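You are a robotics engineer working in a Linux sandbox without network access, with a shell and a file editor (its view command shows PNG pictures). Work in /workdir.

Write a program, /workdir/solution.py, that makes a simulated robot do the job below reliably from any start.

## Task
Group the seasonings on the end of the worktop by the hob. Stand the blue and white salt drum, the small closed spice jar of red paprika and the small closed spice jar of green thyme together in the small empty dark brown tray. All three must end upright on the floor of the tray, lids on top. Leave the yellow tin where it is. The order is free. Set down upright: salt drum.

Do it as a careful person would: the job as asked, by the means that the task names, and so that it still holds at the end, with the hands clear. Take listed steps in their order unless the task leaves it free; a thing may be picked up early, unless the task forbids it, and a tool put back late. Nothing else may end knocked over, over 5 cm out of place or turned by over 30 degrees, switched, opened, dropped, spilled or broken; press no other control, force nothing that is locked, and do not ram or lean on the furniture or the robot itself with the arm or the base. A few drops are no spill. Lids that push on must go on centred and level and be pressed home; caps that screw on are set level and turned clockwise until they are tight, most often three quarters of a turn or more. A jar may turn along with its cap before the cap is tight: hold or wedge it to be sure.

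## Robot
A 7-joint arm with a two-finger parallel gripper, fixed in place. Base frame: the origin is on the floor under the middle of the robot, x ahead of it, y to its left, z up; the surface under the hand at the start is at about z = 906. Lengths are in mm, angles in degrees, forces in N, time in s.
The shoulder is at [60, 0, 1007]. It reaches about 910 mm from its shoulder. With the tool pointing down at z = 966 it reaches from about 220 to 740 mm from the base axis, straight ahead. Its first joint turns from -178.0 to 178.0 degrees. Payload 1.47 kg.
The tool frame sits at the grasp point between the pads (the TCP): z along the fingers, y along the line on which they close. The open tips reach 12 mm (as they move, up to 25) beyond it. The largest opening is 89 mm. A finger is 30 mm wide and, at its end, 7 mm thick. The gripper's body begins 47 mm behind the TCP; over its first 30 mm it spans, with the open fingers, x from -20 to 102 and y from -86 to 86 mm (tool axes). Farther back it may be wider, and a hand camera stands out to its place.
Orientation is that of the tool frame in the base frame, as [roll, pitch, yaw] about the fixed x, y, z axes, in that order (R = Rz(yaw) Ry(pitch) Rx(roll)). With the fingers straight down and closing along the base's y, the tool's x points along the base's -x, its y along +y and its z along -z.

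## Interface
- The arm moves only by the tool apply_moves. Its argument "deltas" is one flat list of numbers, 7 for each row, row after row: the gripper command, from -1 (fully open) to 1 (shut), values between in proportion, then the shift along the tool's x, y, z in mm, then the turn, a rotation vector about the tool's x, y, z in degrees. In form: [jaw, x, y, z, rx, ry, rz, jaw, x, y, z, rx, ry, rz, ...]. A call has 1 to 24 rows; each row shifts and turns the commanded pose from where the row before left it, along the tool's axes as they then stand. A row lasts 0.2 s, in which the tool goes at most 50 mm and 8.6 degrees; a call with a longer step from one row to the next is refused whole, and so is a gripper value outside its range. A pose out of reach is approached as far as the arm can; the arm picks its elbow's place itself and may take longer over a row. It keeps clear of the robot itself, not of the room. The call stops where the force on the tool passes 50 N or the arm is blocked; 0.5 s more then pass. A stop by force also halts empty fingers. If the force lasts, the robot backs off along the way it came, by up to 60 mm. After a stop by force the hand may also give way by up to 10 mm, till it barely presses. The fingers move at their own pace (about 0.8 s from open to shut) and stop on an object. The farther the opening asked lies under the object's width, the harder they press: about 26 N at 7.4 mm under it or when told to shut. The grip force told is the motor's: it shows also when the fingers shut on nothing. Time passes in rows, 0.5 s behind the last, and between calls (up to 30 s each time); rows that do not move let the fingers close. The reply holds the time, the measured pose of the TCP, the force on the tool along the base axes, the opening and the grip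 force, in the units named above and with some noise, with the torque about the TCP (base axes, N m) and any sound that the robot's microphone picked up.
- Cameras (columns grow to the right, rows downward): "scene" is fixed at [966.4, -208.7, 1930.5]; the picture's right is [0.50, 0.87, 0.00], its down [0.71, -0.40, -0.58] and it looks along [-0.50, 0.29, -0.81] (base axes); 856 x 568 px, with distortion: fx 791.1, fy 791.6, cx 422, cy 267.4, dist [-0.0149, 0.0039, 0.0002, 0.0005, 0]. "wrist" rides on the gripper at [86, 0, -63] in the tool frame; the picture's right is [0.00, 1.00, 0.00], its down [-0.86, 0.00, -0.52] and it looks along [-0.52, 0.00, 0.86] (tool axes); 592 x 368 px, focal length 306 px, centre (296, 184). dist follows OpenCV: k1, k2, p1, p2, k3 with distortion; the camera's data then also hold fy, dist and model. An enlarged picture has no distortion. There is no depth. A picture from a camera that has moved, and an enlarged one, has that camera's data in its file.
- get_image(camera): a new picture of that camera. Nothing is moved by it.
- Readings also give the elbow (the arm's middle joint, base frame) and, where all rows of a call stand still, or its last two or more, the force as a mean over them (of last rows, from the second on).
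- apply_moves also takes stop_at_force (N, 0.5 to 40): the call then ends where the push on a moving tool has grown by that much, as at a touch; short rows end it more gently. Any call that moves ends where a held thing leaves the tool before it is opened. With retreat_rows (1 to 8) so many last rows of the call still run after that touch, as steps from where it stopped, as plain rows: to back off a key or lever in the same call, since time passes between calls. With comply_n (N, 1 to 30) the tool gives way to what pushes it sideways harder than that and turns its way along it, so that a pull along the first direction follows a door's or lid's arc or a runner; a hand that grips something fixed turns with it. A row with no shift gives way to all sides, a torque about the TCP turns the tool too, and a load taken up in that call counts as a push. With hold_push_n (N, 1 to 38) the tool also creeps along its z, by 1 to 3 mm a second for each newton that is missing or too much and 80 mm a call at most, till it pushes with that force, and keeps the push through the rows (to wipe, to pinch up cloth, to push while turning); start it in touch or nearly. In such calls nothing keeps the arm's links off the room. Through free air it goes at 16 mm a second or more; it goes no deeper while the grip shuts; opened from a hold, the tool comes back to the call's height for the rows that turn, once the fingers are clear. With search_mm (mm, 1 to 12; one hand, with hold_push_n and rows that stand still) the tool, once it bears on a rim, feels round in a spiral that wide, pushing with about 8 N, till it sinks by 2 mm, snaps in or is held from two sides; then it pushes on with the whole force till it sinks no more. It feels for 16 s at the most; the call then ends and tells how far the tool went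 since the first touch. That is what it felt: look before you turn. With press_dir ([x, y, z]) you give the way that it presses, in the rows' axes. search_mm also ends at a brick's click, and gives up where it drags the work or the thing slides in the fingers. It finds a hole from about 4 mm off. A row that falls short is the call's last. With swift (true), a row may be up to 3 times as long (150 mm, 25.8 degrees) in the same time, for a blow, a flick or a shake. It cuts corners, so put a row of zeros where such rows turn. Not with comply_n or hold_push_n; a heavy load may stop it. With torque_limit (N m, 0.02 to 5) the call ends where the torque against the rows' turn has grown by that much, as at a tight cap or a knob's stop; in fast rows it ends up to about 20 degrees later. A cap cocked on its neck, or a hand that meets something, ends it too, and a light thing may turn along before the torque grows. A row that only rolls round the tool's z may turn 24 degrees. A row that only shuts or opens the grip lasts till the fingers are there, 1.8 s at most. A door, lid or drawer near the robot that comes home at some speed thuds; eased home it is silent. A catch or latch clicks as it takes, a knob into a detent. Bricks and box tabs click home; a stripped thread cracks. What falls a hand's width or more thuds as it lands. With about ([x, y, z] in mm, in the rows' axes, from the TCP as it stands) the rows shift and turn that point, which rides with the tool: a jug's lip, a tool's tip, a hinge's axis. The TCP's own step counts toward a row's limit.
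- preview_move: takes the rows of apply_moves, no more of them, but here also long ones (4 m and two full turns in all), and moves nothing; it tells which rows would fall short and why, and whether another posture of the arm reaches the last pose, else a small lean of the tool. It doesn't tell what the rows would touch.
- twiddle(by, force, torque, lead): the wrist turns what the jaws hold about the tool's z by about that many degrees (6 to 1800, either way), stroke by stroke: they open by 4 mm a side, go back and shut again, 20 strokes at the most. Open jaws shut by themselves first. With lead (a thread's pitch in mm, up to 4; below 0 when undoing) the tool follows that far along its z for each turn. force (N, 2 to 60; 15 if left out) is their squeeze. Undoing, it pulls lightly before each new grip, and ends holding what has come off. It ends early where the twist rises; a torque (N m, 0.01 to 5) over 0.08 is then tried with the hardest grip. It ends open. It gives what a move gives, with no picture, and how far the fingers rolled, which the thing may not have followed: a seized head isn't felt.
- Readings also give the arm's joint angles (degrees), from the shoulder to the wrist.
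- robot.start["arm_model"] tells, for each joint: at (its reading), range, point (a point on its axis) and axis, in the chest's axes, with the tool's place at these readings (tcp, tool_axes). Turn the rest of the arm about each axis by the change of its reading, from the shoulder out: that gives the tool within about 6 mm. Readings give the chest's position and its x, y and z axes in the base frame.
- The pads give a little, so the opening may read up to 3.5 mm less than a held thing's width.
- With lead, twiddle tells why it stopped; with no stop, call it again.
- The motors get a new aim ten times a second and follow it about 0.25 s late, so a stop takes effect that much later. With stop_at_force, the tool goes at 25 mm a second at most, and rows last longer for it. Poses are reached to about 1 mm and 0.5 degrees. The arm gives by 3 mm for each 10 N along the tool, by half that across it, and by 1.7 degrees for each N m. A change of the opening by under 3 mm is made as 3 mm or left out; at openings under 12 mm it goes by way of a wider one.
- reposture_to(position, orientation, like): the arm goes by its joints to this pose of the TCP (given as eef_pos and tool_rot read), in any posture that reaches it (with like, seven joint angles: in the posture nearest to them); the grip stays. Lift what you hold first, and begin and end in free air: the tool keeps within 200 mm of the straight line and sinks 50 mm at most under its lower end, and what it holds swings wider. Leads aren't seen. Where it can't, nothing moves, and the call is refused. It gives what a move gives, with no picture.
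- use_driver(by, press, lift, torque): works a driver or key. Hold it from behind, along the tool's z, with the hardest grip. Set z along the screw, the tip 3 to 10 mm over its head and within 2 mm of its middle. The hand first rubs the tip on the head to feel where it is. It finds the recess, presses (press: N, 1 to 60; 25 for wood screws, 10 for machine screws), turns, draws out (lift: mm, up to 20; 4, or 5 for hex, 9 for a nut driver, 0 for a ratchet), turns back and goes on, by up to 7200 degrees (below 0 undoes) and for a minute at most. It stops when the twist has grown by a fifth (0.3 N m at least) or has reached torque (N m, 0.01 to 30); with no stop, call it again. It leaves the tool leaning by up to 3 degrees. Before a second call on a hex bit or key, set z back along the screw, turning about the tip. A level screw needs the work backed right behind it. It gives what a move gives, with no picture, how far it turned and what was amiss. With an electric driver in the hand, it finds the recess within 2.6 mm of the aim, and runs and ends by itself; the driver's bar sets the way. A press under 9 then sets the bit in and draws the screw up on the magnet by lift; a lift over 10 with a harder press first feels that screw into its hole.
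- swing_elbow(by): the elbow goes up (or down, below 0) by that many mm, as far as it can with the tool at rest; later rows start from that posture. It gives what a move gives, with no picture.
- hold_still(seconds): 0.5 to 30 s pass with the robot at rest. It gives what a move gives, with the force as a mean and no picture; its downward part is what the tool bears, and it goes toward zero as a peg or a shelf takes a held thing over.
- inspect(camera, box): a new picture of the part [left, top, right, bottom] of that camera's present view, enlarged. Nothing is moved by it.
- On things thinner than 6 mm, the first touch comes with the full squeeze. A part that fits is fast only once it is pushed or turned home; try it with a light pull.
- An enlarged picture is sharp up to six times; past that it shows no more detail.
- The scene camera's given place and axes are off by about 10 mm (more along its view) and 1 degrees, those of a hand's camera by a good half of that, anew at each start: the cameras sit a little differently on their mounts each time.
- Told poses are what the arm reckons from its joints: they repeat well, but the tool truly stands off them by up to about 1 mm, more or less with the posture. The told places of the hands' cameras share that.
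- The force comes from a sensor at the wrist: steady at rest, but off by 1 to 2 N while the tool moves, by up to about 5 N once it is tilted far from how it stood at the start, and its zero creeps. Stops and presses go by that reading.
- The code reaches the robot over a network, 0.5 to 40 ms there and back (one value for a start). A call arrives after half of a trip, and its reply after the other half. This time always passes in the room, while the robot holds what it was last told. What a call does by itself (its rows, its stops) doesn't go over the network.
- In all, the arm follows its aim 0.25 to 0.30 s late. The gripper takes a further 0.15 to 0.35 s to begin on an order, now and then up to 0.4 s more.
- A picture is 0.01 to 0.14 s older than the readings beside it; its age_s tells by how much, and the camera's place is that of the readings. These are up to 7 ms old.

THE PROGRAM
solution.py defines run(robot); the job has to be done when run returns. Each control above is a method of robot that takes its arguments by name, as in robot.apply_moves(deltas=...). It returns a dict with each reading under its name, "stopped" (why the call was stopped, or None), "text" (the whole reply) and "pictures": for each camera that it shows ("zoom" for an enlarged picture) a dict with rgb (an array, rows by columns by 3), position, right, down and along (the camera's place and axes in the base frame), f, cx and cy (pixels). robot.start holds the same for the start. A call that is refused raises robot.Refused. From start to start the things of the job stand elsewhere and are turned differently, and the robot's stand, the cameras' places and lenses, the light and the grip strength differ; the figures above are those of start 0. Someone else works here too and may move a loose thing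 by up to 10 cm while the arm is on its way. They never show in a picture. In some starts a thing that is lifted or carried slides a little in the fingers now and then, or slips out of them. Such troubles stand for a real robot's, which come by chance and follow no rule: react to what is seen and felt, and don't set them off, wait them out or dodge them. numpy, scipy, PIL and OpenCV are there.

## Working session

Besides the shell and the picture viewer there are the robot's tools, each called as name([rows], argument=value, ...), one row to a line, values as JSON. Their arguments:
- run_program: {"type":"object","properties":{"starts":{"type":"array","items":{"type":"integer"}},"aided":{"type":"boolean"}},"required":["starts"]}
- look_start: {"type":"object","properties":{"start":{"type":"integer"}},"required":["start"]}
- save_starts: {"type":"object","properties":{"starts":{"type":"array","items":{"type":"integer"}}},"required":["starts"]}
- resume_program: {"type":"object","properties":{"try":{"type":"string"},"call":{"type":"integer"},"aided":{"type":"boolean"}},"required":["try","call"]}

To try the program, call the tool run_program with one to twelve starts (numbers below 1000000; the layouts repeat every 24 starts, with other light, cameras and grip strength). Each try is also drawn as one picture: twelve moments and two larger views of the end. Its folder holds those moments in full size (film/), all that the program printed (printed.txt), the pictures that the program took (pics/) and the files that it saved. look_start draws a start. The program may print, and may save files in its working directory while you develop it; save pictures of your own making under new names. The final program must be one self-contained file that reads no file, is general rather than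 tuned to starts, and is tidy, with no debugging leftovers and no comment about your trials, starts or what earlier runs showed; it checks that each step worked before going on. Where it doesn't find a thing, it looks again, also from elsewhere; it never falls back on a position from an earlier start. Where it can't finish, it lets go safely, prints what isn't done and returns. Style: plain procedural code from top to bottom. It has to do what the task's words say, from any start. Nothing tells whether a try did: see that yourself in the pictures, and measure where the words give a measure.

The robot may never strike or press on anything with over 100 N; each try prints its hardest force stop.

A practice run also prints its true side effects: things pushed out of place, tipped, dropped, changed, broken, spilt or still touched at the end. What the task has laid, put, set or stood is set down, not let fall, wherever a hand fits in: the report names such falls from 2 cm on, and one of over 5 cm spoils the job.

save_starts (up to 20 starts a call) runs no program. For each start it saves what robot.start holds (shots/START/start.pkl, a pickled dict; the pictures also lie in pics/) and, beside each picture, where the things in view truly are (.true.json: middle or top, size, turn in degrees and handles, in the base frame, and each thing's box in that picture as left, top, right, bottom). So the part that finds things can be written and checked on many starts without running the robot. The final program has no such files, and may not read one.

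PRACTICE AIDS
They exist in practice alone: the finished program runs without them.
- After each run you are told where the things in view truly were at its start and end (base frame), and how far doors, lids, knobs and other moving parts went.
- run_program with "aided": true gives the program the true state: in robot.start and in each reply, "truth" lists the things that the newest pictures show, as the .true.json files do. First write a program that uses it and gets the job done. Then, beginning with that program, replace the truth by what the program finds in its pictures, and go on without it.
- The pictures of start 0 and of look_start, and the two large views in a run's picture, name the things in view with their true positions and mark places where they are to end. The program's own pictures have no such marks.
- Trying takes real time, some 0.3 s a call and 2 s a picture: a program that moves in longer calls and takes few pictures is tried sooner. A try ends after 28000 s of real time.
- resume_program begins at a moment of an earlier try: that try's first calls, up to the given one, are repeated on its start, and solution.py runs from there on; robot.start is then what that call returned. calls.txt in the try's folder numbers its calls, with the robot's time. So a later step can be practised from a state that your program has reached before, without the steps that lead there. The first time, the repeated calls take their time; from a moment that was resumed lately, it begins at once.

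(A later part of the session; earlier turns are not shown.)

```bash
cd /workdir && ls -la . parts runs && wc -l parts/*.py && cat parts/a_head.py
```

```text
.:
total 108
drwxr-xr-x  8 agent agent  4096 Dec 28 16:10 .
drwxr-xr-x 22 root  root   4096 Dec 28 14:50 ..
-rw-r--r--  1 agent agent  1027 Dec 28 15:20 col.py
-rw-r--r--  1 agent agent  1229 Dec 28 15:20 kit.py
-rw-r--r--  1 agent agent   684 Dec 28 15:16 mont.py
drwxr-xr-x  2 agent agent  4096 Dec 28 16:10 parts
drwxr-xr-x  2 agent agent  4096 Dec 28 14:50 pics
-rw-r--r--  1 agent agent   785 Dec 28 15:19 rect.py
drwxr-xr-x 16 agent agent  4096 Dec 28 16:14 runs
drwxr-xr-x 20 agent agent  4096 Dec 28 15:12 shots
-rw-r--r--  1 agent agent   485 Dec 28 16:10 showlog.py
-rw-r--r--  1 agent agent 32487 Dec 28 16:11 solution.py
drwxr-xr-x  3 agent agent  4096 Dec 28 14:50 start0
-rw-r--r--  1 agent agent   630 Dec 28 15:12 summ.py
-rw-r--r--  1 agent agent   448 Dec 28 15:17 summ2.py
-rw-r--r--  1 agent agent   318 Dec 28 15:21 t1.py
-rw-r--r--  1 agent agent  1359 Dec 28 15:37 t2.py
drwxr-xr-x  2 agent agent  4096 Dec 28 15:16 tmp
-rw-r--r--  1 agent agent   857 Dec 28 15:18 tri.py
-rw-r--r--  1 agent agent  1057 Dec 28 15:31 tri2.py

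parts:
total 64
drwxr-xr-x 2 agent agent  4096 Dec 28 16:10 .
drwxr-xr-x 8 agent agent  4096 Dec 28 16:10 ..
-rw-r--r-- 1 agent agent  5262 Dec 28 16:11 a_head.py
-rw-r--r-- 1 agent agent  7094 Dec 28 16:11 aided.py
-rw-r--r-- 1 agent agent 13979 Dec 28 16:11 b_plan.py
-rw-r--r-- 1 agent agent  2624 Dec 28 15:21 base0.py
-rw-r--r-- 1 agent agent  3691 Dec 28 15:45 c_move.py
-rw-r--r-- 1 agent agent  1521 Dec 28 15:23 exp1.py
-rw-r--r-- 1 agent agent   786 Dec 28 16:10 exp2.py
-rw-r--r-- 1 agent agent  2158 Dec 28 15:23 kin0.py
-rw-r--r-- 1 agent agent  2461 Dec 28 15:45 reg0.py

runs:
total 64
drwxr-xr-x 16 agent agent 4096 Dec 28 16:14 .
drwxr-xr-x  8 agent agent 4096 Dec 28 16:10 ..
drwxr-xr-x  4 agent agent 4096 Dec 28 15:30 003_start2
drwxr-xr-x  4 agent agent 4096 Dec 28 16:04 004_start0
drwxr-xr-x  4 agent agent 4096 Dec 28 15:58 004_start6
drwxr-xr-x  4 agent agent 4096 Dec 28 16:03 004_start8
drwxr-xr-x  4 agent agent 4096 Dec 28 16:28 005_start1
drwxr-xr-x  4 agent agent 4096 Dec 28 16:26 005_start10
drwxr-xr-x  4 agent agent 4096 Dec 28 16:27 005_start11
drwxr-xr-x  4 agent agent 4096 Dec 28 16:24 005_start12
drwxr-xr-x  4 agent agent 4096 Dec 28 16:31 005_start13
drwxr-xr-x  4 agent agent 4096 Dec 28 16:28 005_start3
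drwxr-xr-x  4 agent agent 4096 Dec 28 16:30 005_start4
drwxr-xr-x  4 agent agent 4096 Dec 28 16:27 005_start5
drwxr-xr-x  4 agent agent 4096 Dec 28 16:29 005_start7
drwxr-xr-x  4 agent agent 4096 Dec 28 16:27 005_start9
  149 parts/a_head.py
  110 parts/aided.py
  275 parts/b_plan.py
   50 parts/base0.py
   86 parts/c_move.py
   25 parts/exp1.py
   12 parts/exp2.py
   43 parts/kin0.py
   46 parts/reg0.py
  796 total
"""Stand the salt drum, the paprika jar and the thyme jar in the small brown tray.

Lengths are in mm, angles in degrees, all in the base frame unless said otherwise.
A tool pose is [x, y, z, heading, pitch]: the fingers close along a level line, the camera is on the
heading's side, and the fingers swing from straight down toward the heading by the pitch.
A thing's pose is [x, y, z, heading, tilt]: its middle, and the lean of its lid toward the heading.
The tray's pose is [x, y, heading of its long side].
Worktop coordinates (u, v) start at the front corner of its end: u runs to the wall, v to the hob.
"""
import itertools

import cv2
import numpy as np
from scipy.optimize import least_squares, minimize
from scipy.spatial.transform import Rotation

TOP = 900.0
SIZES = {'paprika': (20, 95), 'thyme': (20, 95), 'salt': (35, 125), 'tin': (41, 150), 'tub': (43, 62)}
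WANTED = ('paprika', 'thyme', 'salt')
TRAY_HALF = np.array([75.0, 55.0])
TRAY_WALL, TRAY_FLOOR, TRAY_HEIGHT, TRAY_CORNER = 3.0, 4.0, 25.0, 18.0

# The fixed room as boxes (u, v, z from and to), with a margin.
ROOM = np.array([
    [[0, 900], [0, 2000], [0, TOP - 3]],        # worktop
    [[25, 555], [345, 950], [0, 908]],          # hob
    [[70, 380], [365, 425], [0, 940]],          # knobs
    [[25, 555], [425, 950], [0, 955]],          # pan supports
    [[85, 225], [440, 610], [0, 1150]],         # coffee pot
    [[638, 900], [-900, 2000], [0, 2500]],      # wall
    [[325, 900], [-240, 195], [1400, 2500]],    # wall cupboard
    [[200, 900], [195, 2000], [1550, 2500]],    # headroom over the hob
    [[350, 900], [-900, -120], [0, 2500]],      # things that stand and hang beyond the end
], float)

SHOULDER = np.array([60.0, 0.0, 1007.0])
UPPER_ARM, FOREARM, WRIST_OFFSET, HAND_LENGTH = 297.6, 351.2, 76.0, 247.0
FULL_OPENING = 89.0
CAMERA_PLACE = np.array([86.0, 0.0, -63.0])
UP = np.array([0.0, 0.0, 1.0])
CARRY_HEIGHT = 42.0
APPROACH = 85.0


class Trouble(Exception):
    """A step did not work out."""


# ---------------------------------------------------------------- geometry

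def unit(v):
    return v / np.maximum(np.linalg.norm(v, axis=-1, keepdims=True), 1e-9)


def dot(a, b):
    return np.einsum('...i,...i->...', a, b)


def wrap(angle):
    return (angle + 180.0) % 360.0 - 180.0


def ramp(x, zero, one):
    return np.clip((x - zero) / (one - zero), 0, 1)


def grid(*ranges):
    return np.stack(np.meshgrid(*ranges, indexing='ij'), -1).reshape(-1, len(ranges)).astype(float)


def turned(xy, angle):
    c, s = np.cos(np.radians(angle)), np.sin(np.radians(angle))
    return np.stack([c * xy[..., 0] - s * xy[..., 1], s * xy[..., 0] + c * xy[..., 1]], -1)


def to_frame(frame, points):
    return turned(points[..., :2] - frame[..., :2], -frame[..., 2])


def from_frame(frame, points):
    return turned(points[..., :2], frame[..., 2]) + frame[..., :2]


def tool_axes(pose):
    """Rotation matrices whose columns are the tool's x, y and z."""
    h, p = np.radians(pose[..., 3]), np.radians(pose[..., 4])
    x = np.stack([np.cos(p) * np.cos(h), np.cos(p) * np.sin(h), np.sin(p)], -1)
    z = np.stack([np.sin(p) * np.cos(h), np.sin(p) * np.sin(h), -np.cos(p)], -1)
    return np.stack([x, np.cross(z, x), z], -1)


def lid_direction(pose):
    h, t = np.radians(pose[..., 3]), np.radians(pose[..., 4])
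    return np.stack([np.sin(t) * np.cos(h), np.sin(t) * np.sin(h), np.cos(t)], -1)


def shifted(pose, by):
    out = np.array(pose, float)
    out[..., :3] += by
    return out


def backed_off(pose, distance):
    return shifted(pose, -distance * tool_axes(pose)[..., 2])


def bearing(points):
    return np.degrees(np.arctan2(points[..., 1] - SHOULDER[1], points[..., 0] - SHOULDER[0]))


def unwound(pose):
    """The same pose, with its heading within half a turn of the arm's own bearing."""
    out = np.array(pose, float)
    out[..., 3] = bearing(out) + wrap(out[..., 3] - bearing(out))
    return out


def held_pose(tool, grip):
    """Pose of a held thing. A grip is its middle in the tool frame and the pitch that sets it upright."""
    middle = tool[..., :3] + np.einsum('...ij,...j->...i', tool_axes(tool), grip[..., :3])
    return np.concatenate([middle, tool[..., 3:4], grip[..., 3:] - tool[..., 4:]], -1)


def holding_pose(middle, heading, pitch, grip):
    """Tool pose that has a held thing's middle at the given place."""
    pose = np.zeros(np.shape(heading) + (5,))
    pose[..., 3], pose[..., 4] = heading, pitch
    pose[..., :3] = middle - np.einsum('...ij,...j->...i', tool_axes(pose), grip[..., :3])
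    return unwound(pose)


def box_distance(excess):
    """Signed distance to a box, from how far a point lies beyond each pair of its faces."""
    return np.linalg.norm(np.maximum(excess, 0), axis=-1) + np.minimum(excess.max(-1), 0)


def thing_distance(name, pose, points):
    radius, height = SIZES[name]
    d = points - pose[..., :3]
    along = dot(d, lid_direction(pose))
    across = np.sqrt(np.maximum(dot(d, d) - along ** 2, 0))
    return box_distance(np.stack([across - radius, np.abs(along) - height / 2], -1))


def rim_distance(local):
    """Signed distance to the tray's outer edge, in the tray's own frame."""
    return box_distance(np.abs(local) - TRAY_HALF + TRAY_CORNER) - TRAY_CORNER
```

```bash
cd /workdir && cat parts/b_plan.py
```

```text
# ---------------------------------------------------------------- the arm and what it may touch

def arm_posture(poses):
    """Elbow, wrist, forearm direction and reachability of tool poses, with the elbow up."""
    axes = tool_axes(poses)
    x, z = axes[..., 0], axes[..., 2]
    hub = poses[..., :3] - HAND_LENGTH * z
    fore = unit(poses[..., :3] - SHOULDER) * [1, 1, 0]
    wrist = hub
    for _ in range(8):
        side = unit(fore - dot(fore, z)[..., None] * z)
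        before, wrist = wrist, hub - WRIST_OFFSET * side
        span = np.linalg.norm(wrist - SHOULDER, axis=-1)
        out = unit((wrist - SHOULDER) * [1, 1, 0])
        rise = np.arcsin((wrist[..., 2] - SHOULDER[2]) / span) + np.arccos(
            np.clip((UPPER_ARM ** 2 + span ** 2 - FOREARM ** 2) / (2 * UPPER_ARM * span), -1, 1))
        elbow = SHOULDER + UPPER_ARM * (np.cos(rise)[..., None] * out + np.sin(rise)[..., None] * UP)
        slope = np.arctan2((wrist - elbow)[..., 2], dot(wrist - elbow, out)) - np.radians(12.75)
        fore = np.cos(slope)[..., None] * out + np.sin(slope)[..., None] * UP
    bend = np.degrees(np.arccos(np.clip(dot(fore, z), -1, 1)))
    roll = np.degrees(np.arccos(np.clip(dot(side, x), -1, 1)))
    twist = dot(unit(np.cross(fore, z)), np.cross(UP, out))
    fine = (span < 630) & (dot(wrist - SHOULDER, out) > 170) & (bend > 25) & (bend < 160)
    fine &= (roll < 160) & (twist > 0.1) & (np.linalg.norm(wrist - before, axis=-1) < 3)
    return elbow, wrist, fore, fine


def finger_reach(opening):
    """How far the finger tips stand beyond the TCP; they swing on links of 55 mm."""
    return np.sqrt(55.0 ** 2 - (opening / 2 - 9) ** 2) - 30


def hand_balls(opening):
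    """Balls [x, y, z, radius] in the tool frame that cover the hand: the pads, and all the rest."""
    tip, half = finger_reach(opening), opening / 2
    pads = [(x * (15.5 - r), s * (half + r), tip - back, r)
            for s in (-1, 1) for x in (-1, 0, 1) for back, r in ((3, 4), (11, 4), (22, 7), (33, 7))]
    rest = [(86, 0, -65, 22), (62, 0, -98, 12), (-45, 0, -105, 27), (0, 0, -86, 22),
            (0, 0, -160, 46), (0, 0, -200, 46), (0, 0, -242, 52)]
    for s in (-1, 1):
        rest += [(x, s * (half + 12), tip - 45, 10) for x in (-6, 6)]
        rest += [(0, s * (half + 25), tip - 60, 14), (0, s * (half + 28), tip - 80, 15),
                 (0, s * (half / 2 + 16), tip / 2 - 61, 10), (0, s * 32, -86, 22),
                 (0, s * 22, -118, 34), (0, s * 50, -168, 16)]
    return np.array(pads, float), np.array(rest, float)


def thing_balls(name, poses):
    """Points (N, M, 3) on the surface of a thing."""
    radius, height = SIZES[name]
    angle, level = grid(np.radians(np.arange(0, 360, 22.5)), [-0.5, -0.2, 0.15, 0.5]).T
    local = np.column_stack([radius * np.cos(angle), radius * np.sin(angle), -level * height])
    return poses[:, None, :3] + local @ tool_axes(poses * [1, 1, 1, 1, -1]).transpose(0, 2, 1)


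def free_space(world, points, skip=None):
    """Distance from points to the room, the tray's wall and all things but the one skipped."""
    local = np.concatenate([to_frame(world['worktop'], points), points[..., 2:]], -1)
    gap = np.full(points.shape[:-1], np.inf)
    for box in ROOM:
        gap = np.minimum(gap, box_distance(np.abs(local - box.mean(1)) - np.ptp(box, axis=1) / 2))
    for name, pose in world['things'].items():
        if name != skip:
            gap = np.minimum(gap, thing_distance(name, pose, points))
    if world['tray'] is not None:
        wall = np.abs(rim_distance(to_frame(world['tray'], points)) + TRAY_WALL / 2) - TRAY_WALL / 2
        gap = np.minimum(gap, box_distance(np.stack([wall, points[..., 2] - TOP - TRAY_HEIGHT], -1)))
    return gap


def clearance(world, poses, opening, skip=None, grip=None):
    """Least gap round the arm (and the skipped thing, if it is held); -99 where out of reach."""
    elbow, wrist, fore, fine = arm_posture(poses)
    gap = np.full(len(poses), -99.0)
    poses, elbow, wrist, fore = poses[fine], elbow[fine], wrist[fine], fore[fine]
    balls = np.vstack(hand_balls(opening))
    hand = poses[:, None, :3] + balls[:, :3] @ tool_axes(poses).transpose(0, 2, 1)
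    hinge = unit(np.cross(fore, tool_axes(poses)[..., 2]))
    arm = [wrist + 40 * hinge, wrist - 40 * hinge] + [wrist + (elbow - wrist) * k for k in (0.25, 0.5, 0.75)]
    points = np.concatenate([hand, np.stack(arm, 1)], 1)
    radii = np.r_[balls[:, 3], 52, 52, 75, 75, 75]
    if grip is not None:
        load = thing_balls(skip, held_pose(poses, grip))
        points, radii = np.concatenate([points, load], 1), np.r_[radii, np.ones(load.shape[1])]
    gap[fine] = (free_space(world, points, skip) - radii).min(1)
    return gap


def line_poses(a, b, step=12.0):
    count = int(max(np.linalg.norm(b[:3] - a[:3]), 2.5 * np.abs(b[3:] - a[3:]).max()) / step) + 2
    return np.linspace(a, b, count)


def find_route(world, start, goal, opening, skip=None, grip=None):
    """The cheapest clear chain of straight moves from start to goal, or None."""
    ends = np.array([start, goal])
    end_gaps = np.maximum(clearance(world, ends, opening, skip, grip), -5)

    def is_clear(a, b, margin):
        poses = line_poses(a, b)
        away = np.linalg.norm(poses[:, None, :3] - ends[:, :3], axis=-1)
        need = np.minimum(margin, (end_gaps - 1 + 0.15 * away).min(1))
        return np.all((clearance(world, poses, opening, skip, grip) >= need) | (away[:, 0] < 1))

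    routes = [[start, goal]]
    for level in max(start[2], goal[2]) + np.array([0, 40, 75, 130, 180]):
        for share in (0, 1):
            a, b = np.r_[start[:2], level, start[3:]], np.r_[goal[:2], level, goal[3:]]
            routes.append([start, a, b, goal])
            routes.append([start, a, np.r_[(b, a)[share][:3], (a, b)[share][3:]], b, goal])
        for u, v, share in grid(np.arange(0, 520, 55), np.arange(-40, 410, 55), [0, 0.5, 1]):
            via = np.r_[from_frame(world['worktop'], np.array([u, v])), level,
                        start[3:] + share * (goal[3:] - start[3:])]
            routes.append([start, via, goal])
            if grip is not None:
                routes.append([start, np.r_[start[:2], level, start[3:]], via,
                               np.r_[goal[:2], level, goal[3:]], goal])

    def cost(route):
        legs = np.diff(route, axis=0)
        rise = max(pose[2] for pose in route) - max(start[2], goal[2])
        return np.linalg.norm(legs[:, :3], axis=1).sum() + 10 * len(legs) + (grip is not None) * 8 * rise

    for margin, route in sorted(itertools.product((18, 9), routes), key=lambda m: cost(m[1]) - 25 * m[0]):
        corners = np.array(route[1:-1] or [goal])
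        if clearance(world, corners, opening, skip, grip).min() >= min(margin, end_gaps.min() - 1):
            if all(is_clear(a, b, margin) for a, b in zip(route, route[1:])):
                return route[1:]
    return None


# ---------------------------------------------------------------- planning a transfer

def is_upright(pose):
    return abs(pose[4]) < 10


def tray_margin(world, name):
    """How far a thing's foot is inside the tray's wall."""
    local = to_frame(world['tray'], world['things'][name])
    return -rim_distance(local) - TRAY_WALL - SIZES[name][0]


def stands_in_tray(world, name):
    return name in world['things'] and is_upright(world['things'][name]) and tray_margin(world, name) > -3


def tray_layouts(world, fixed):
    """Layouts (least gap, {name: xy}) of all three things in the tray, round those that stay put."""
    stay = {name: to_frame(world['tray'], world['things'][name]) for name in fixed}
    free = [name for name in WANTED if name not in stay]

    def gaps(x):
        spots = {**stay, **dict(zip(free, x.reshape(-1, 2)))}
        out = [-rim_distance(spots[name]) - TRAY_WALL - SIZES[name][0] for name in free]
        out += [np.linalg.norm(spots[a] - spots[b]) - SIZES[a][0] - SIZES[b][0]
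                for a, b in itertools.combinations(WANTED, 2) if a in free or b in free]
        return np.array(out)

    layouts = []
    for end, side in itertools.product((-1, 1), (-1, 1)):
        usual = {'salt': (-26 * end, 0), 'paprika': (42 * end, 24 * side), 'thyme': (42 * end, -24 * side)}
        x0 = np.array([usual[name] for name in free], float).ravel()
        x = minimize(lambda x: np.exp(-gaps(x) / 2.5).sum() + 2e-5 * np.sum((x - x0) ** 2), x0).x
        layouts.append((gaps(x).min(), dict(zip(free, from_frame(world['tray'], x.reshape(-1, 2))))))
    best = max(gap for gap, _ in layouts)
    return [layout for layout in layouts if layout[0] > best - 1]


def tray_spots(world, name):
    """Places in the tray for a thing's middle that leave room for the rest."""
    fixed = [other for other in WANTED if other != name and other in world['placed']]
    level = TOP + TRAY_FLOOR + SIZES[name][1] / 2
    spots = []
    for _, layout in tray_layouts(world, fixed):
        if all(np.linalg.norm(layout[name] - spot[:2]) > 3 for spot in spots):
            spots.append(np.r_[layout[name], level])
    return spots


def worktop_spots(world, name, near):
    """Free places on the worktop for a thing's middle, the nearest first."""
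    radius, height = SIZES[name]
    xy = from_frame(world['worktop'], grid(np.arange(60, 480, 20), np.arange(55, 300, 20)))
    room = free_space(world, np.column_stack([xy, np.full(len(xy), TOP + 90)]), name)
    for other, pose in world['things'].items():
        if other != name:
            room = np.minimum(room, thing_distance(other, pose, np.column_stack([xy, np.full(len(xy), TOP + 20)])))
    if world['tray'] is not None:
        room = np.minimum(room, rim_distance(to_frame(world['tray'], xy)) + 15)
    order = np.argsort(np.linalg.norm(xy - near[:2], axis=1) - 4 * np.minimum(room - radius, 50))
    return [np.r_[xy[i], TOP + height / 2] for i in order[:24:3] if room[i] > radius + 22]


def jaw_opening(name, play):
    return min(2 * (SIZES[name][0] + play), FULL_OPENING)


def gap_cost(gap):
    return np.where(gap > 2.5, 60 * np.exp(-gap / 5.0), np.inf)


def approach_gap(world, name, poses, opening):
    """Least gap while the open hand slides along its fingers to or from the given poses."""
    return np.min([clearance(world, backed_off(poses, back), opening, name)
                   for back in np.linspace(0, APPROACH, 6)], axis=0)


def raised(name, poses, grip):
    """The poses lifted till the held thing's lowest point is at carrying height."""
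    radius, height = SIZES[name]
    thing = held_pose(poses, grip)
    tilt = np.radians(thing[..., 4])
    low = thing[..., 2] - np.abs(np.cos(tilt)) * height / 2 - np.abs(np.sin(tilt)) * radius
    return shifted(poses, np.maximum(TOP + CARRY_HEIGHT - low, 0)[..., None] * UP)


def set_down_options(world, name, grip, spots):
    """Tool poses that stand the held thing on one of the spots, and their costs."""
    options = grid(np.arange(len(spots)), np.arange(0, 360, 10))
    poses = holding_pose(np.array(spots)[options[:, 0].astype(int)], options[:, 1], grip[3], grip)
    gap = np.minimum(approach_gap(world, name, poses, jaw_opening(name, 7)),
                     clearance(world, raised(name, poses, grip), jaw_opening(name, 0), name, grip))
    return poses, gap_cost(gap)


def grasp_options(world, name, grip):
    """Tool poses that take the thing with the given grip, and their costs."""
    thing = world['things'][name]
    if is_upright(thing):
        headings, pitches = np.arange(0.0, 360, 10), grip[3]
    else:
        headings, pitches = thing[3] + np.array([0, 180]), grip[3] + np.array([-1, 1]) * thing[4]
    poses = holding_pose(thing[:3], headings, pitches, grip)
    lifted = clearance(world, raised(name, poses, grip), jaw_opening(name, 0), name, grip)
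    gap = np.minimum(approach_gap(world, name, poses, jaw_opening(name, 11)), lifted)
    gap = np.minimum(gap, clearance(world, poses, jaw_opening(name, 0), name))
    return poses, gap_cost(gap)


def possible_grips(name, upright):
    """Grips near the lid, with their costs: deep and straight ones are best."""
    height = SIZES[name][1]
    pitches = (0, 12, 22, 32, 42, 52, -12, -22, -32) if upright else (30, 40, 50, 60, 70, -30, -40, -50, -60)
    for pitch, depth, aside in grid(pitches, (40, 30, 21, 12), (0,) if upright else (0, 8)):
        down = np.array([-np.sin(np.radians(pitch)), 0, np.cos(np.radians(pitch))])
        across = np.array([down[2], 0, -down[0]]) * np.sign(pitch)
        grip = np.r_[(height / 2 - depth) * down + aside * across, pitch]
        rest = hand_balls(jaw_opening(name, 0))[1]
        balls = rest[:, :3] @ tool_axes(np.zeros(5)).T
        if (thing_distance(name, held_pose(np.zeros(5), grip), balls) - rest[:, 3]).min() > 1:
            yield grip, 0.12 * abs(pitch) + 0.4 * (40 - depth) + 0.5 * aside


def plan_transfer(world, name, spots):
    """The best grasp, grip and set-down pose that take a thing to one of the spots, or None."""
    plans = []
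    for grip, cost in possible_grips(name, is_upright(world['things'][name])):
        grasps, grasp_costs = grasp_options(world, name, grip)
        if not spots or np.isinf(grasp_costs).all():
            continue
        places, place_costs = set_down_options(world, name, grip, spots)
        total = cost + grasp_costs[:, None] + place_costs + 0.02 * np.abs(grasps[:, None, 3] - places[:, 3])
        total += 0.01 * np.abs(grasps[:, None, 3] - world['pose'][3])
        total += 0.01 * np.linalg.norm(grasps[:, None, :2] - places[:, :2], axis=-1)
        i, j = np.unravel_index(total.argmin(), total.shape)
        if np.isfinite(total[i, j]):
            plans.append({'cost': total[i, j], 'grip': grip, 'grasp': grasps[i], 'place': places[j]})
    for plan in sorted(plans, key=lambda plan: plan['cost'])[:6]:
        ends = [raised(name, plan[key], plan['grip']) for key in ('grasp', 'place')]
        if find_route(world, *ends, jaw_opening(name, 0), name, plan['grip']):
            return plan
    return None
```

```bash
cd /workdir && cat parts/c_move.py parts/reg0.py parts/aided.py
```

```text
# ---------------------------------------------------------------- moving

def take_reading(world, reply):
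    """Note the measured state of the arm."""
    axes = Rotation.from_euler('xyz', reply['tool_rot'], degrees=True).as_matrix()
    heading = np.degrees(np.arctan2(axes[0, 1], -axes[1, 1]))
    heading = world['pose'][3] + wrap(heading - world['pose'][3])
    pitch = np.degrees(np.arctan2(axes[2, 0], -axes[2, 2]))
    world.update(pose=np.r_[reply['eef_pos'], heading, pitch], axes=axes, reading=reply)


def run_rows(robot, world, poses, **guard):
    """Send the tool through the poses, one in each row; returns why it stopped, or None."""
    place, axes = world['pose'][:3], world['axes']
    rows = []
    for pose in poses:
        turn = Rotation.from_matrix(axes.T @ tool_axes(pose)).as_rotvec(degrees=True)
        rows += [world['jaw'], *(axes.T @ (pose[:3] - place)), *turn]
        place, axes = pose[:3], tool_axes(pose)
    reply = robot.apply_moves(deltas=[float(value) for value in rows], **guard)
    world['pose'] = np.array(poses[-1])
    take_reading(world, reply)
    return reply['stopped']


def move(robot, world, goal, step=28.0, **guard):
    """Move in a straight line with a soft start and end, and check the arrival."""
    start = world['pose']
    count = max(np.linalg.norm(goal[:3] - start[:3]) / step, np.linalg.norm(goal[3:] - start[3:]) / 5)
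    stops = np.linspace(start, goal, int(count / 21) + 2)
    rows = int(count / (len(stops) - 1)) + 2
    share = np.linspace(0, 1, rows + 1)[1:, None]
    for a, b in zip(stops, stops[1:]):
        stopped = run_rows(robot, world, [*(a + (b - a) * share ** 2 * (3 - 2 * share)), b], **guard)
        if stopped:
            raise Trouble(f'a move was stopped: {stopped}')
    miss = world['pose'] - goal
    if np.linalg.norm(miss[:3]) > 10 or np.abs(miss[3:]).max() > 4:
        raise Trouble('a move fell short')


def settle(robot, world, goal):
    """Take out what is left of the error in the tool's place."""
    if np.linalg.norm(world['pose'][:3] - goal[:3]) > 0.9:
        move(robot, world, goal, 10.0)


def set_jaws(robot, world, opening):
    world['jaw'] = float(np.clip(1 - 2 * opening / FULL_OPENING, -1, 1))
    take_reading(world, robot.apply_moves(deltas=[world['jaw'], 0, 0, 0, 0, 0, 0]))


def raise_elbow(robot, world):
    """Bring the elbow back on top, where the plans expect it."""
    sunk = arm_posture(world['pose'])[0][2] - world['reading']['elbow'][2]
    if sunk > 10:
        take_reading(world, robot.swing_elbow(by=float(sunk)))


def travel(robot, world, goal):
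    """Take the hand to a pose along a clear route."""
    name, grip = world['held'], world['grip']
    route = find_route(world, world['pose'], goal, world['reading']['width'], name, grip)
    if route is None:
        raise Trouble('there is no clear way for the hand')
    for pose in route:
        if np.abs(pose - world['pose']).max() > 1.5:
            move(robot, world, pose, 20.0 if name else 30.0)
            raise_elbow(robot, world)
    settle(robot, world, goal)


def rise_from_start(robot, world):
    """Lift the hand over everything on the worktop and bring the wrist away from its limit."""
    pose = world['pose'].copy()
    pose[2] = max(pose[2], TOP + 325)
    move(robot, world, pose)
    spin = wrap(pose[3] - bearing(pose) + world['reading']['joint angles'][6]) - world['reading']['joint angles'][6]
    world['pose'][3] = bearing(pose) + spin
    out = pose[:2] - SHOULDER[:2]
    pose[:2] = SHOULDER[:2] + unit(out) * np.clip(np.linalg.norm(out), 300, 480)
    pose[3] = bearing(pose) + np.clip(spin, -140, 140)
    move(robot, world, pose)
    raise_elbow(robot, world)


def rot2(a):
    a=np.radians(a); return np.array([[np.cos(a),-np.sin(a)],[np.sin(a),np.cos(a)]])
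def project(c,P):
    d=P-c['position']; z=d@c['along']; zz=np.maximum(z,1e-3); x=d@c['right']/zz; y=d@c['down']/zz
    if 'dist' in c:
        k1,k2,p1,p2,k3=c['dist']; r=np.minimum(x*x+y*y,2); g=1+k1*r+k2*r*r
        x,y=x*g+2*p1*x*y+p2*(r+2*x*x),y*g+p1*(r+2*y*y)+2*p2*x*y
    return np.stack([c['cx']+c['f']*x,c['cy']+c.get('fy',c['f'])*y],-1)
def ramp(x,a,b): return np.clip((x-a)/(b-a),0,1)
def surf(c):
    im=cv2.GaussianBlur(c['rgb'].astype('f4'),(0,0),1.0); l=np.log(im+8)
    rg=l[...,0]-l[...,1]; gb=l[...,1]-l[...,2]; v=im.mean(2)
    ref=np.median(v[(gb>0.22)&(gb<0.5)&(rg>0.05)&(rg<0.3)&(v>40)])
    tan=ramp(gb,0.16,0.25)*ramp(gb,0.7,0.55)*ramp(rg,0.02,0.07)*ramp(rg,0.4,0.3)*ramp(v/ref,0.45,0.6)
    dark=ramp(v/ref,0.6,0.42)
    yel=ramp(gb,0.45,0.62)*ramp(rg,0.3,0.2)*ramp(v/ref,0.7,0.9)
    return np.dstack([tan,dark,yel]).astype('f4')
ZONES=[((20,640,0,365),(1,-0.2,0)),((40,540,365,930),(-1,0.6,0)),((545,640,365,930),(0.5,-0.5,0)),
       ((0,20,0,365),(0,0,10)),((-110,-10,-100,900),(-0.7,0,-1)),((0,640,-110,-10),(-0.7,0,-1)),((20,80,0,365),(0,0,-1))]
def find_worktop(views):
    g=np.arange(-1500,1500,5.0); X,Y=np.meshgrid(g,g)
    acc=0;n=0
    for c in views:
        px=project(c,np.dstack([X,Y,np.full(X.shape,TOP)])).astype('f4')
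        f=surf(c); f=cv2.remap(np.dstack([f,np.ones(f.shape[:2],'f4')]),px,None,1)
        acc=acc+f
    F=acc[...,:3]/np.maximum(acc[...,3:],1)
    def at(a,step):
        gg=np.arange(-1300,1500,step); U,V=np.meshgrid(gg,gg)
        m=((np.dstack([U,V])@rot2(a).T+1500)/5).astype('f4')
        f=cv2.remap(Fb if step>5 else F,m,None,1)
        K=np.zeros((int(1040/step),int(750/step),3),'f4')
        for (u0,u1,v0,v1),w in ZONES:
            K[int((v0+110)/step):int((v1+110)/step),int((u0+110)/step):int((u1+110)/step)]+=w
        S=cv2.matchTemplate(f,K,cv2.TM_CCORR)*step*step/1e4
        u,v=U[:S.shape[0],:S.shape[1]]+110-step/2,V[:S.shape[0],:S.shape[1]]+110-step/2
        d=np.hypot(u+250,v+200)
        S[(d>950)|((u<0)&(v<0))]=-1e9
        i=np.unravel_index(S.argmax(),S.shape)
        return S[i],a,rot2(a)@[u[i],v[i]]
    Fb=cv2.blur(F,(2,2))
    res=[at(a,10.0) for a in range(0,360,3)]
    b=max(res,key=lambda r:r[0])
    other=max(r[0] for r in res if abs((r[1]-b[1]+180)%360-180)>20)
    b=max((at(a,5.0) for a in b[1]+np.arange(-2,2.1,1)),key=lambda r:r[0])
    return b,other
import pickle
LOG=[]
class Rec:
    def __init__(s,r): s.r=r; s.start=r.start; s.Refused=r.Refused; LOG.append(('start',{},r.start))
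    def __getattr__(s,n):
        def f(**k):
            o=getattr(s.r,n)(**k); LOG.append((n,k,o))
            if o.get('stopped'): print('   STOP',n,o['stopped'],o['t'],o['eef_pos'],o['ft_force'],o['width'])
            return o
        return f
NAMES={'blue salt drum':'salt','paprika spice jar':'paprika','thyme spice jar':'thyme','yellow chicory tin':'tin','white coarse salt tub':'tub'}
def use_truth(world,tr):
    if isinstance(tr,dict): tr=tr.get('things',tr)
    for t in tr:
        if t['name'] in NAMES:
            n=NAMES[t['name']]; new=np.r_[t['centre'],0,t['tilt'] if t['tilt']>10 else 0]
            if n!=world['held']:
                if n in world['things'] and np.linalg.norm(new[:3]-world['things'][n][:3])>4: print('   MOVED',n,world['things'][n],t,world['reading']['t'])
                world['things'][n]=new
            else:
                print('   held',n,(world['axes'].T@(new[:3]-world['pose'][:3])).round(1),t['tilt'],world['grip'].round(1),world['reading']['ft_force'],world['reading']['width'],world['reading']['t'])
                world['grip'][:3]=world['axes'].T@(new[:3]-world['pose'][:3])
        if t['name']=='condiment tray' and 'centre' in t:
            new=np.r_[t['centre'][:2],t['yaw']+90]
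            if world['tray'] is not None and np.abs(new-world['tray']).max()>3: print('   MOVED tray',world['tray'],new,world['reading']['t'])
            world['tray']=new
def look(robot,world,tag):
    r=robot.get_image(camera='wrist'); use_truth(world,r['truth'])
    LOG.append(('look',tag,{'pose':world['pose'].copy(),'held':world['held'],'axes':world['axes'],'width':world['reading']['width'],'worktop':world['worktop']}))
def run(robot):
    robot=Rec(robot)
    import contextlib,traceback
    try:
        with open('out.txt','w') as f, contextlib.redirect_stdout(f):
            try: go(robot)
            except Exception: traceback.print_exc(file=f)
    finally: pickle.dump(LOG,open('log.pkl','wb'))
def camera_of(poses):
    A=tool_axes(poses); s,c=0.518,0.855
    return poses[:,:3]+A@CAMERA_PLACE, A@np.array([[0,1,0],[-c,0,-s],[-s,0,c]]).T
def best_view(world,spots,earlier):
    g=grid(np.arange(60,420,60),(40,120,200,280),(1150,1220),np.arange(-150,151,30),(0,20,40))
    g[:,:2]=from_frame(world['worktop'],g); g[:,3]+=bearing(g)
    g=g[clearance(world,g,89)>35]
    def sees(poses):
        c,A=camera_of(poses); d=spots-c[:,None]; l=d@A
        x,y=l[...,0]/l[...,2],l[...,1]/l[...,2]
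        return (l[...,2]>0)&(np.abs(x)<0.88)&(np.abs(y)<0.52)&((y<0.18)|(np.abs(x)<0.35)),unit(d)
    s,d=sees(g); nov=np.ones(s.shape); hd=np.ones(len(g))
    for e in earlier:
        s0,d0=sees(e[None]); nov=np.minimum(nov,np.where(s0,0.7*ramp(np.linalg.norm(d-d0,axis=-1),0,0.6),1))
        hd=np.minimum(hd,ramp(np.abs(wrap(g[:,3]-e[3])),-60,70))
    gain=(s*nov).mean(1)*hd-0.0004*np.abs(g[:,3]-world['pose'][3])
    i=gain.argmax(); print('view',to_frame(world['worktop'],g[i]).round(),g[i].round(),round(g[i,3]-bearing(g[i])),s[i].mean().round(2))
    return g[i]
def go(robot):
    (sc,a,o),_=find_worktop([robot.start['pictures']['scene']])
    world={'worktop':np.r_[o,a],'things':{},'tray':None,'placed':set(),'held':None,'grip':None,'jaw':-1.0,'pose':np.zeros(5)}
    take_reading(world,robot.start)
    rise_from_start(robot,world); print(world['reading']['joint angles'])
    g=grid(np.arange(40,620,40),np.arange(20,360,40),(910,1010)); g[:,:2]=from_frame(world['worktop'],g)
    earlier=[]
    for i in range(4):
        v=best_view(world,g,earlier); travel(robot,world,v); earlier.append(v); look(robot,world,'survey')
    K={t['name']:np.array(t['centre'][:2]) for n,k,o in LOG if 'truth' in o for t in o['truth'] if 'ring knob' in t['name']}
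    if 'front right ring knob' in K:
        a=round(a/45)*45; world['worktop']=np.r_[K['front right ring knob']-turned(np.array([355-255,15+385]),a),a]
    for it in range(6):
        todo=[n for n in WANTED if n not in world['placed']]
        if not todo: break
        try: one(robot,world,todo)
        except Trouble as e:
            print('TROUBLE',e,world['reading']['t']); world['held']=world['grip']=None
            take_reading(world,robot.hold_still(seconds=1.0)); look(robot,world,'trouble')
            set_jaws(robot,world,70); move(robot,world,shifted(world['pose'],90*UP)); look(robot,world,'trouble')
            if any(not is_upright(p) for p in world['things'].values()): break
    set_jaws(robot,world,89)
    g=np.array([world['things'][n][:3]+[0,0,z] for n in WANTED for z in(-40,50)]); earlier=[]
    for i in range(2):
        v=best_view(world,g,earlier); travel(robot,world,v); earlier.append(v); look(robot,world,'final')
def one(robot,world,todo):
    for k in range(3):
        for name in todo:
            plan=plan_transfer(world,name,tray_spots(world,name))
            if plan: break
        before=world['things'][name].copy()
        print(name,plan['grip'].round(),plan['grasp'].round(),world['reading']['t'])
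        set_jaws(robot,world,jaw_opening(name,11))
        travel(robot,world,backed_off(plan['grasp'],APPROACH)); look(robot,world,'hover '+name)
        if np.linalg.norm(before-world['things'][name])<2: break
    move(robot,world,plan['grasp'],12,stop_at_force=6); settle(robot,world,plan['grasp']); look(robot,world,'around '+name)
    set_jaws(robot,world,2*SIZES[name][0]-15); print('grip',world['reading']['width'],world['reading']['grip_force'],world['reading']['ft_force'],world['reading']['t'])
    world['held']=name; world['grip']=plan['grip'].copy()
    move(robot,world,raised(name,plan['grasp'],world['grip']),10); look(robot,world,'lifted '+name)
    if raised(name,world['pose'],world['grip'])[2]>world['pose'][2]+4:
        move(robot,world,raised(name,world['pose'],world['grip']),10); look(robot,world,'lifted '+name)
    for k in range(3):
        poses,costs=set_down_options(world,name,world['grip'],tray_spots(world,name))
        place=poses[(costs+0.02*np.abs(poses[:,3]-world['pose'][3])+0.05*np.linalg.norm(poses[:,:2]-plan['place'][:2],axis=1)).argmin()]
        before=world['tray'].copy()
        travel(robot,world,raised(name,place,world['grip'])); look(robot,world,'over '+name)
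        if np.abs(before-world['tray']).max()<2: break
    place=holding_pose(held_pose(place,world['grip'])[:3]*[1,1,0]+[0,0,TOP+4+SIZES[name][1]/2],place[3],place[4],world['grip'])
    move(robot,world,shifted(place,12*UP),10)
    st=run_rows(robot,world,np.linspace(shifted(place,10*UP),shifted(place,-8*UP),13),stop_at_force=3)
    print('touch',bool(st),(world['pose']-place).round(1),world['reading']['ft_force'])
    look(robot,world,'down '+name)
    set_jaws(robot,world,jaw_opening(name,7)); world['things'][name]=held_pose(world['pose'],world['grip']); world['held']=world['grip']=None
    move(robot,world,backed_off(place,APPROACH),15); look(robot,world,'left '+name)
    world['placed'].add(name); print('margin',tray_margin(world,name),world['reading']['joint angles'])
```

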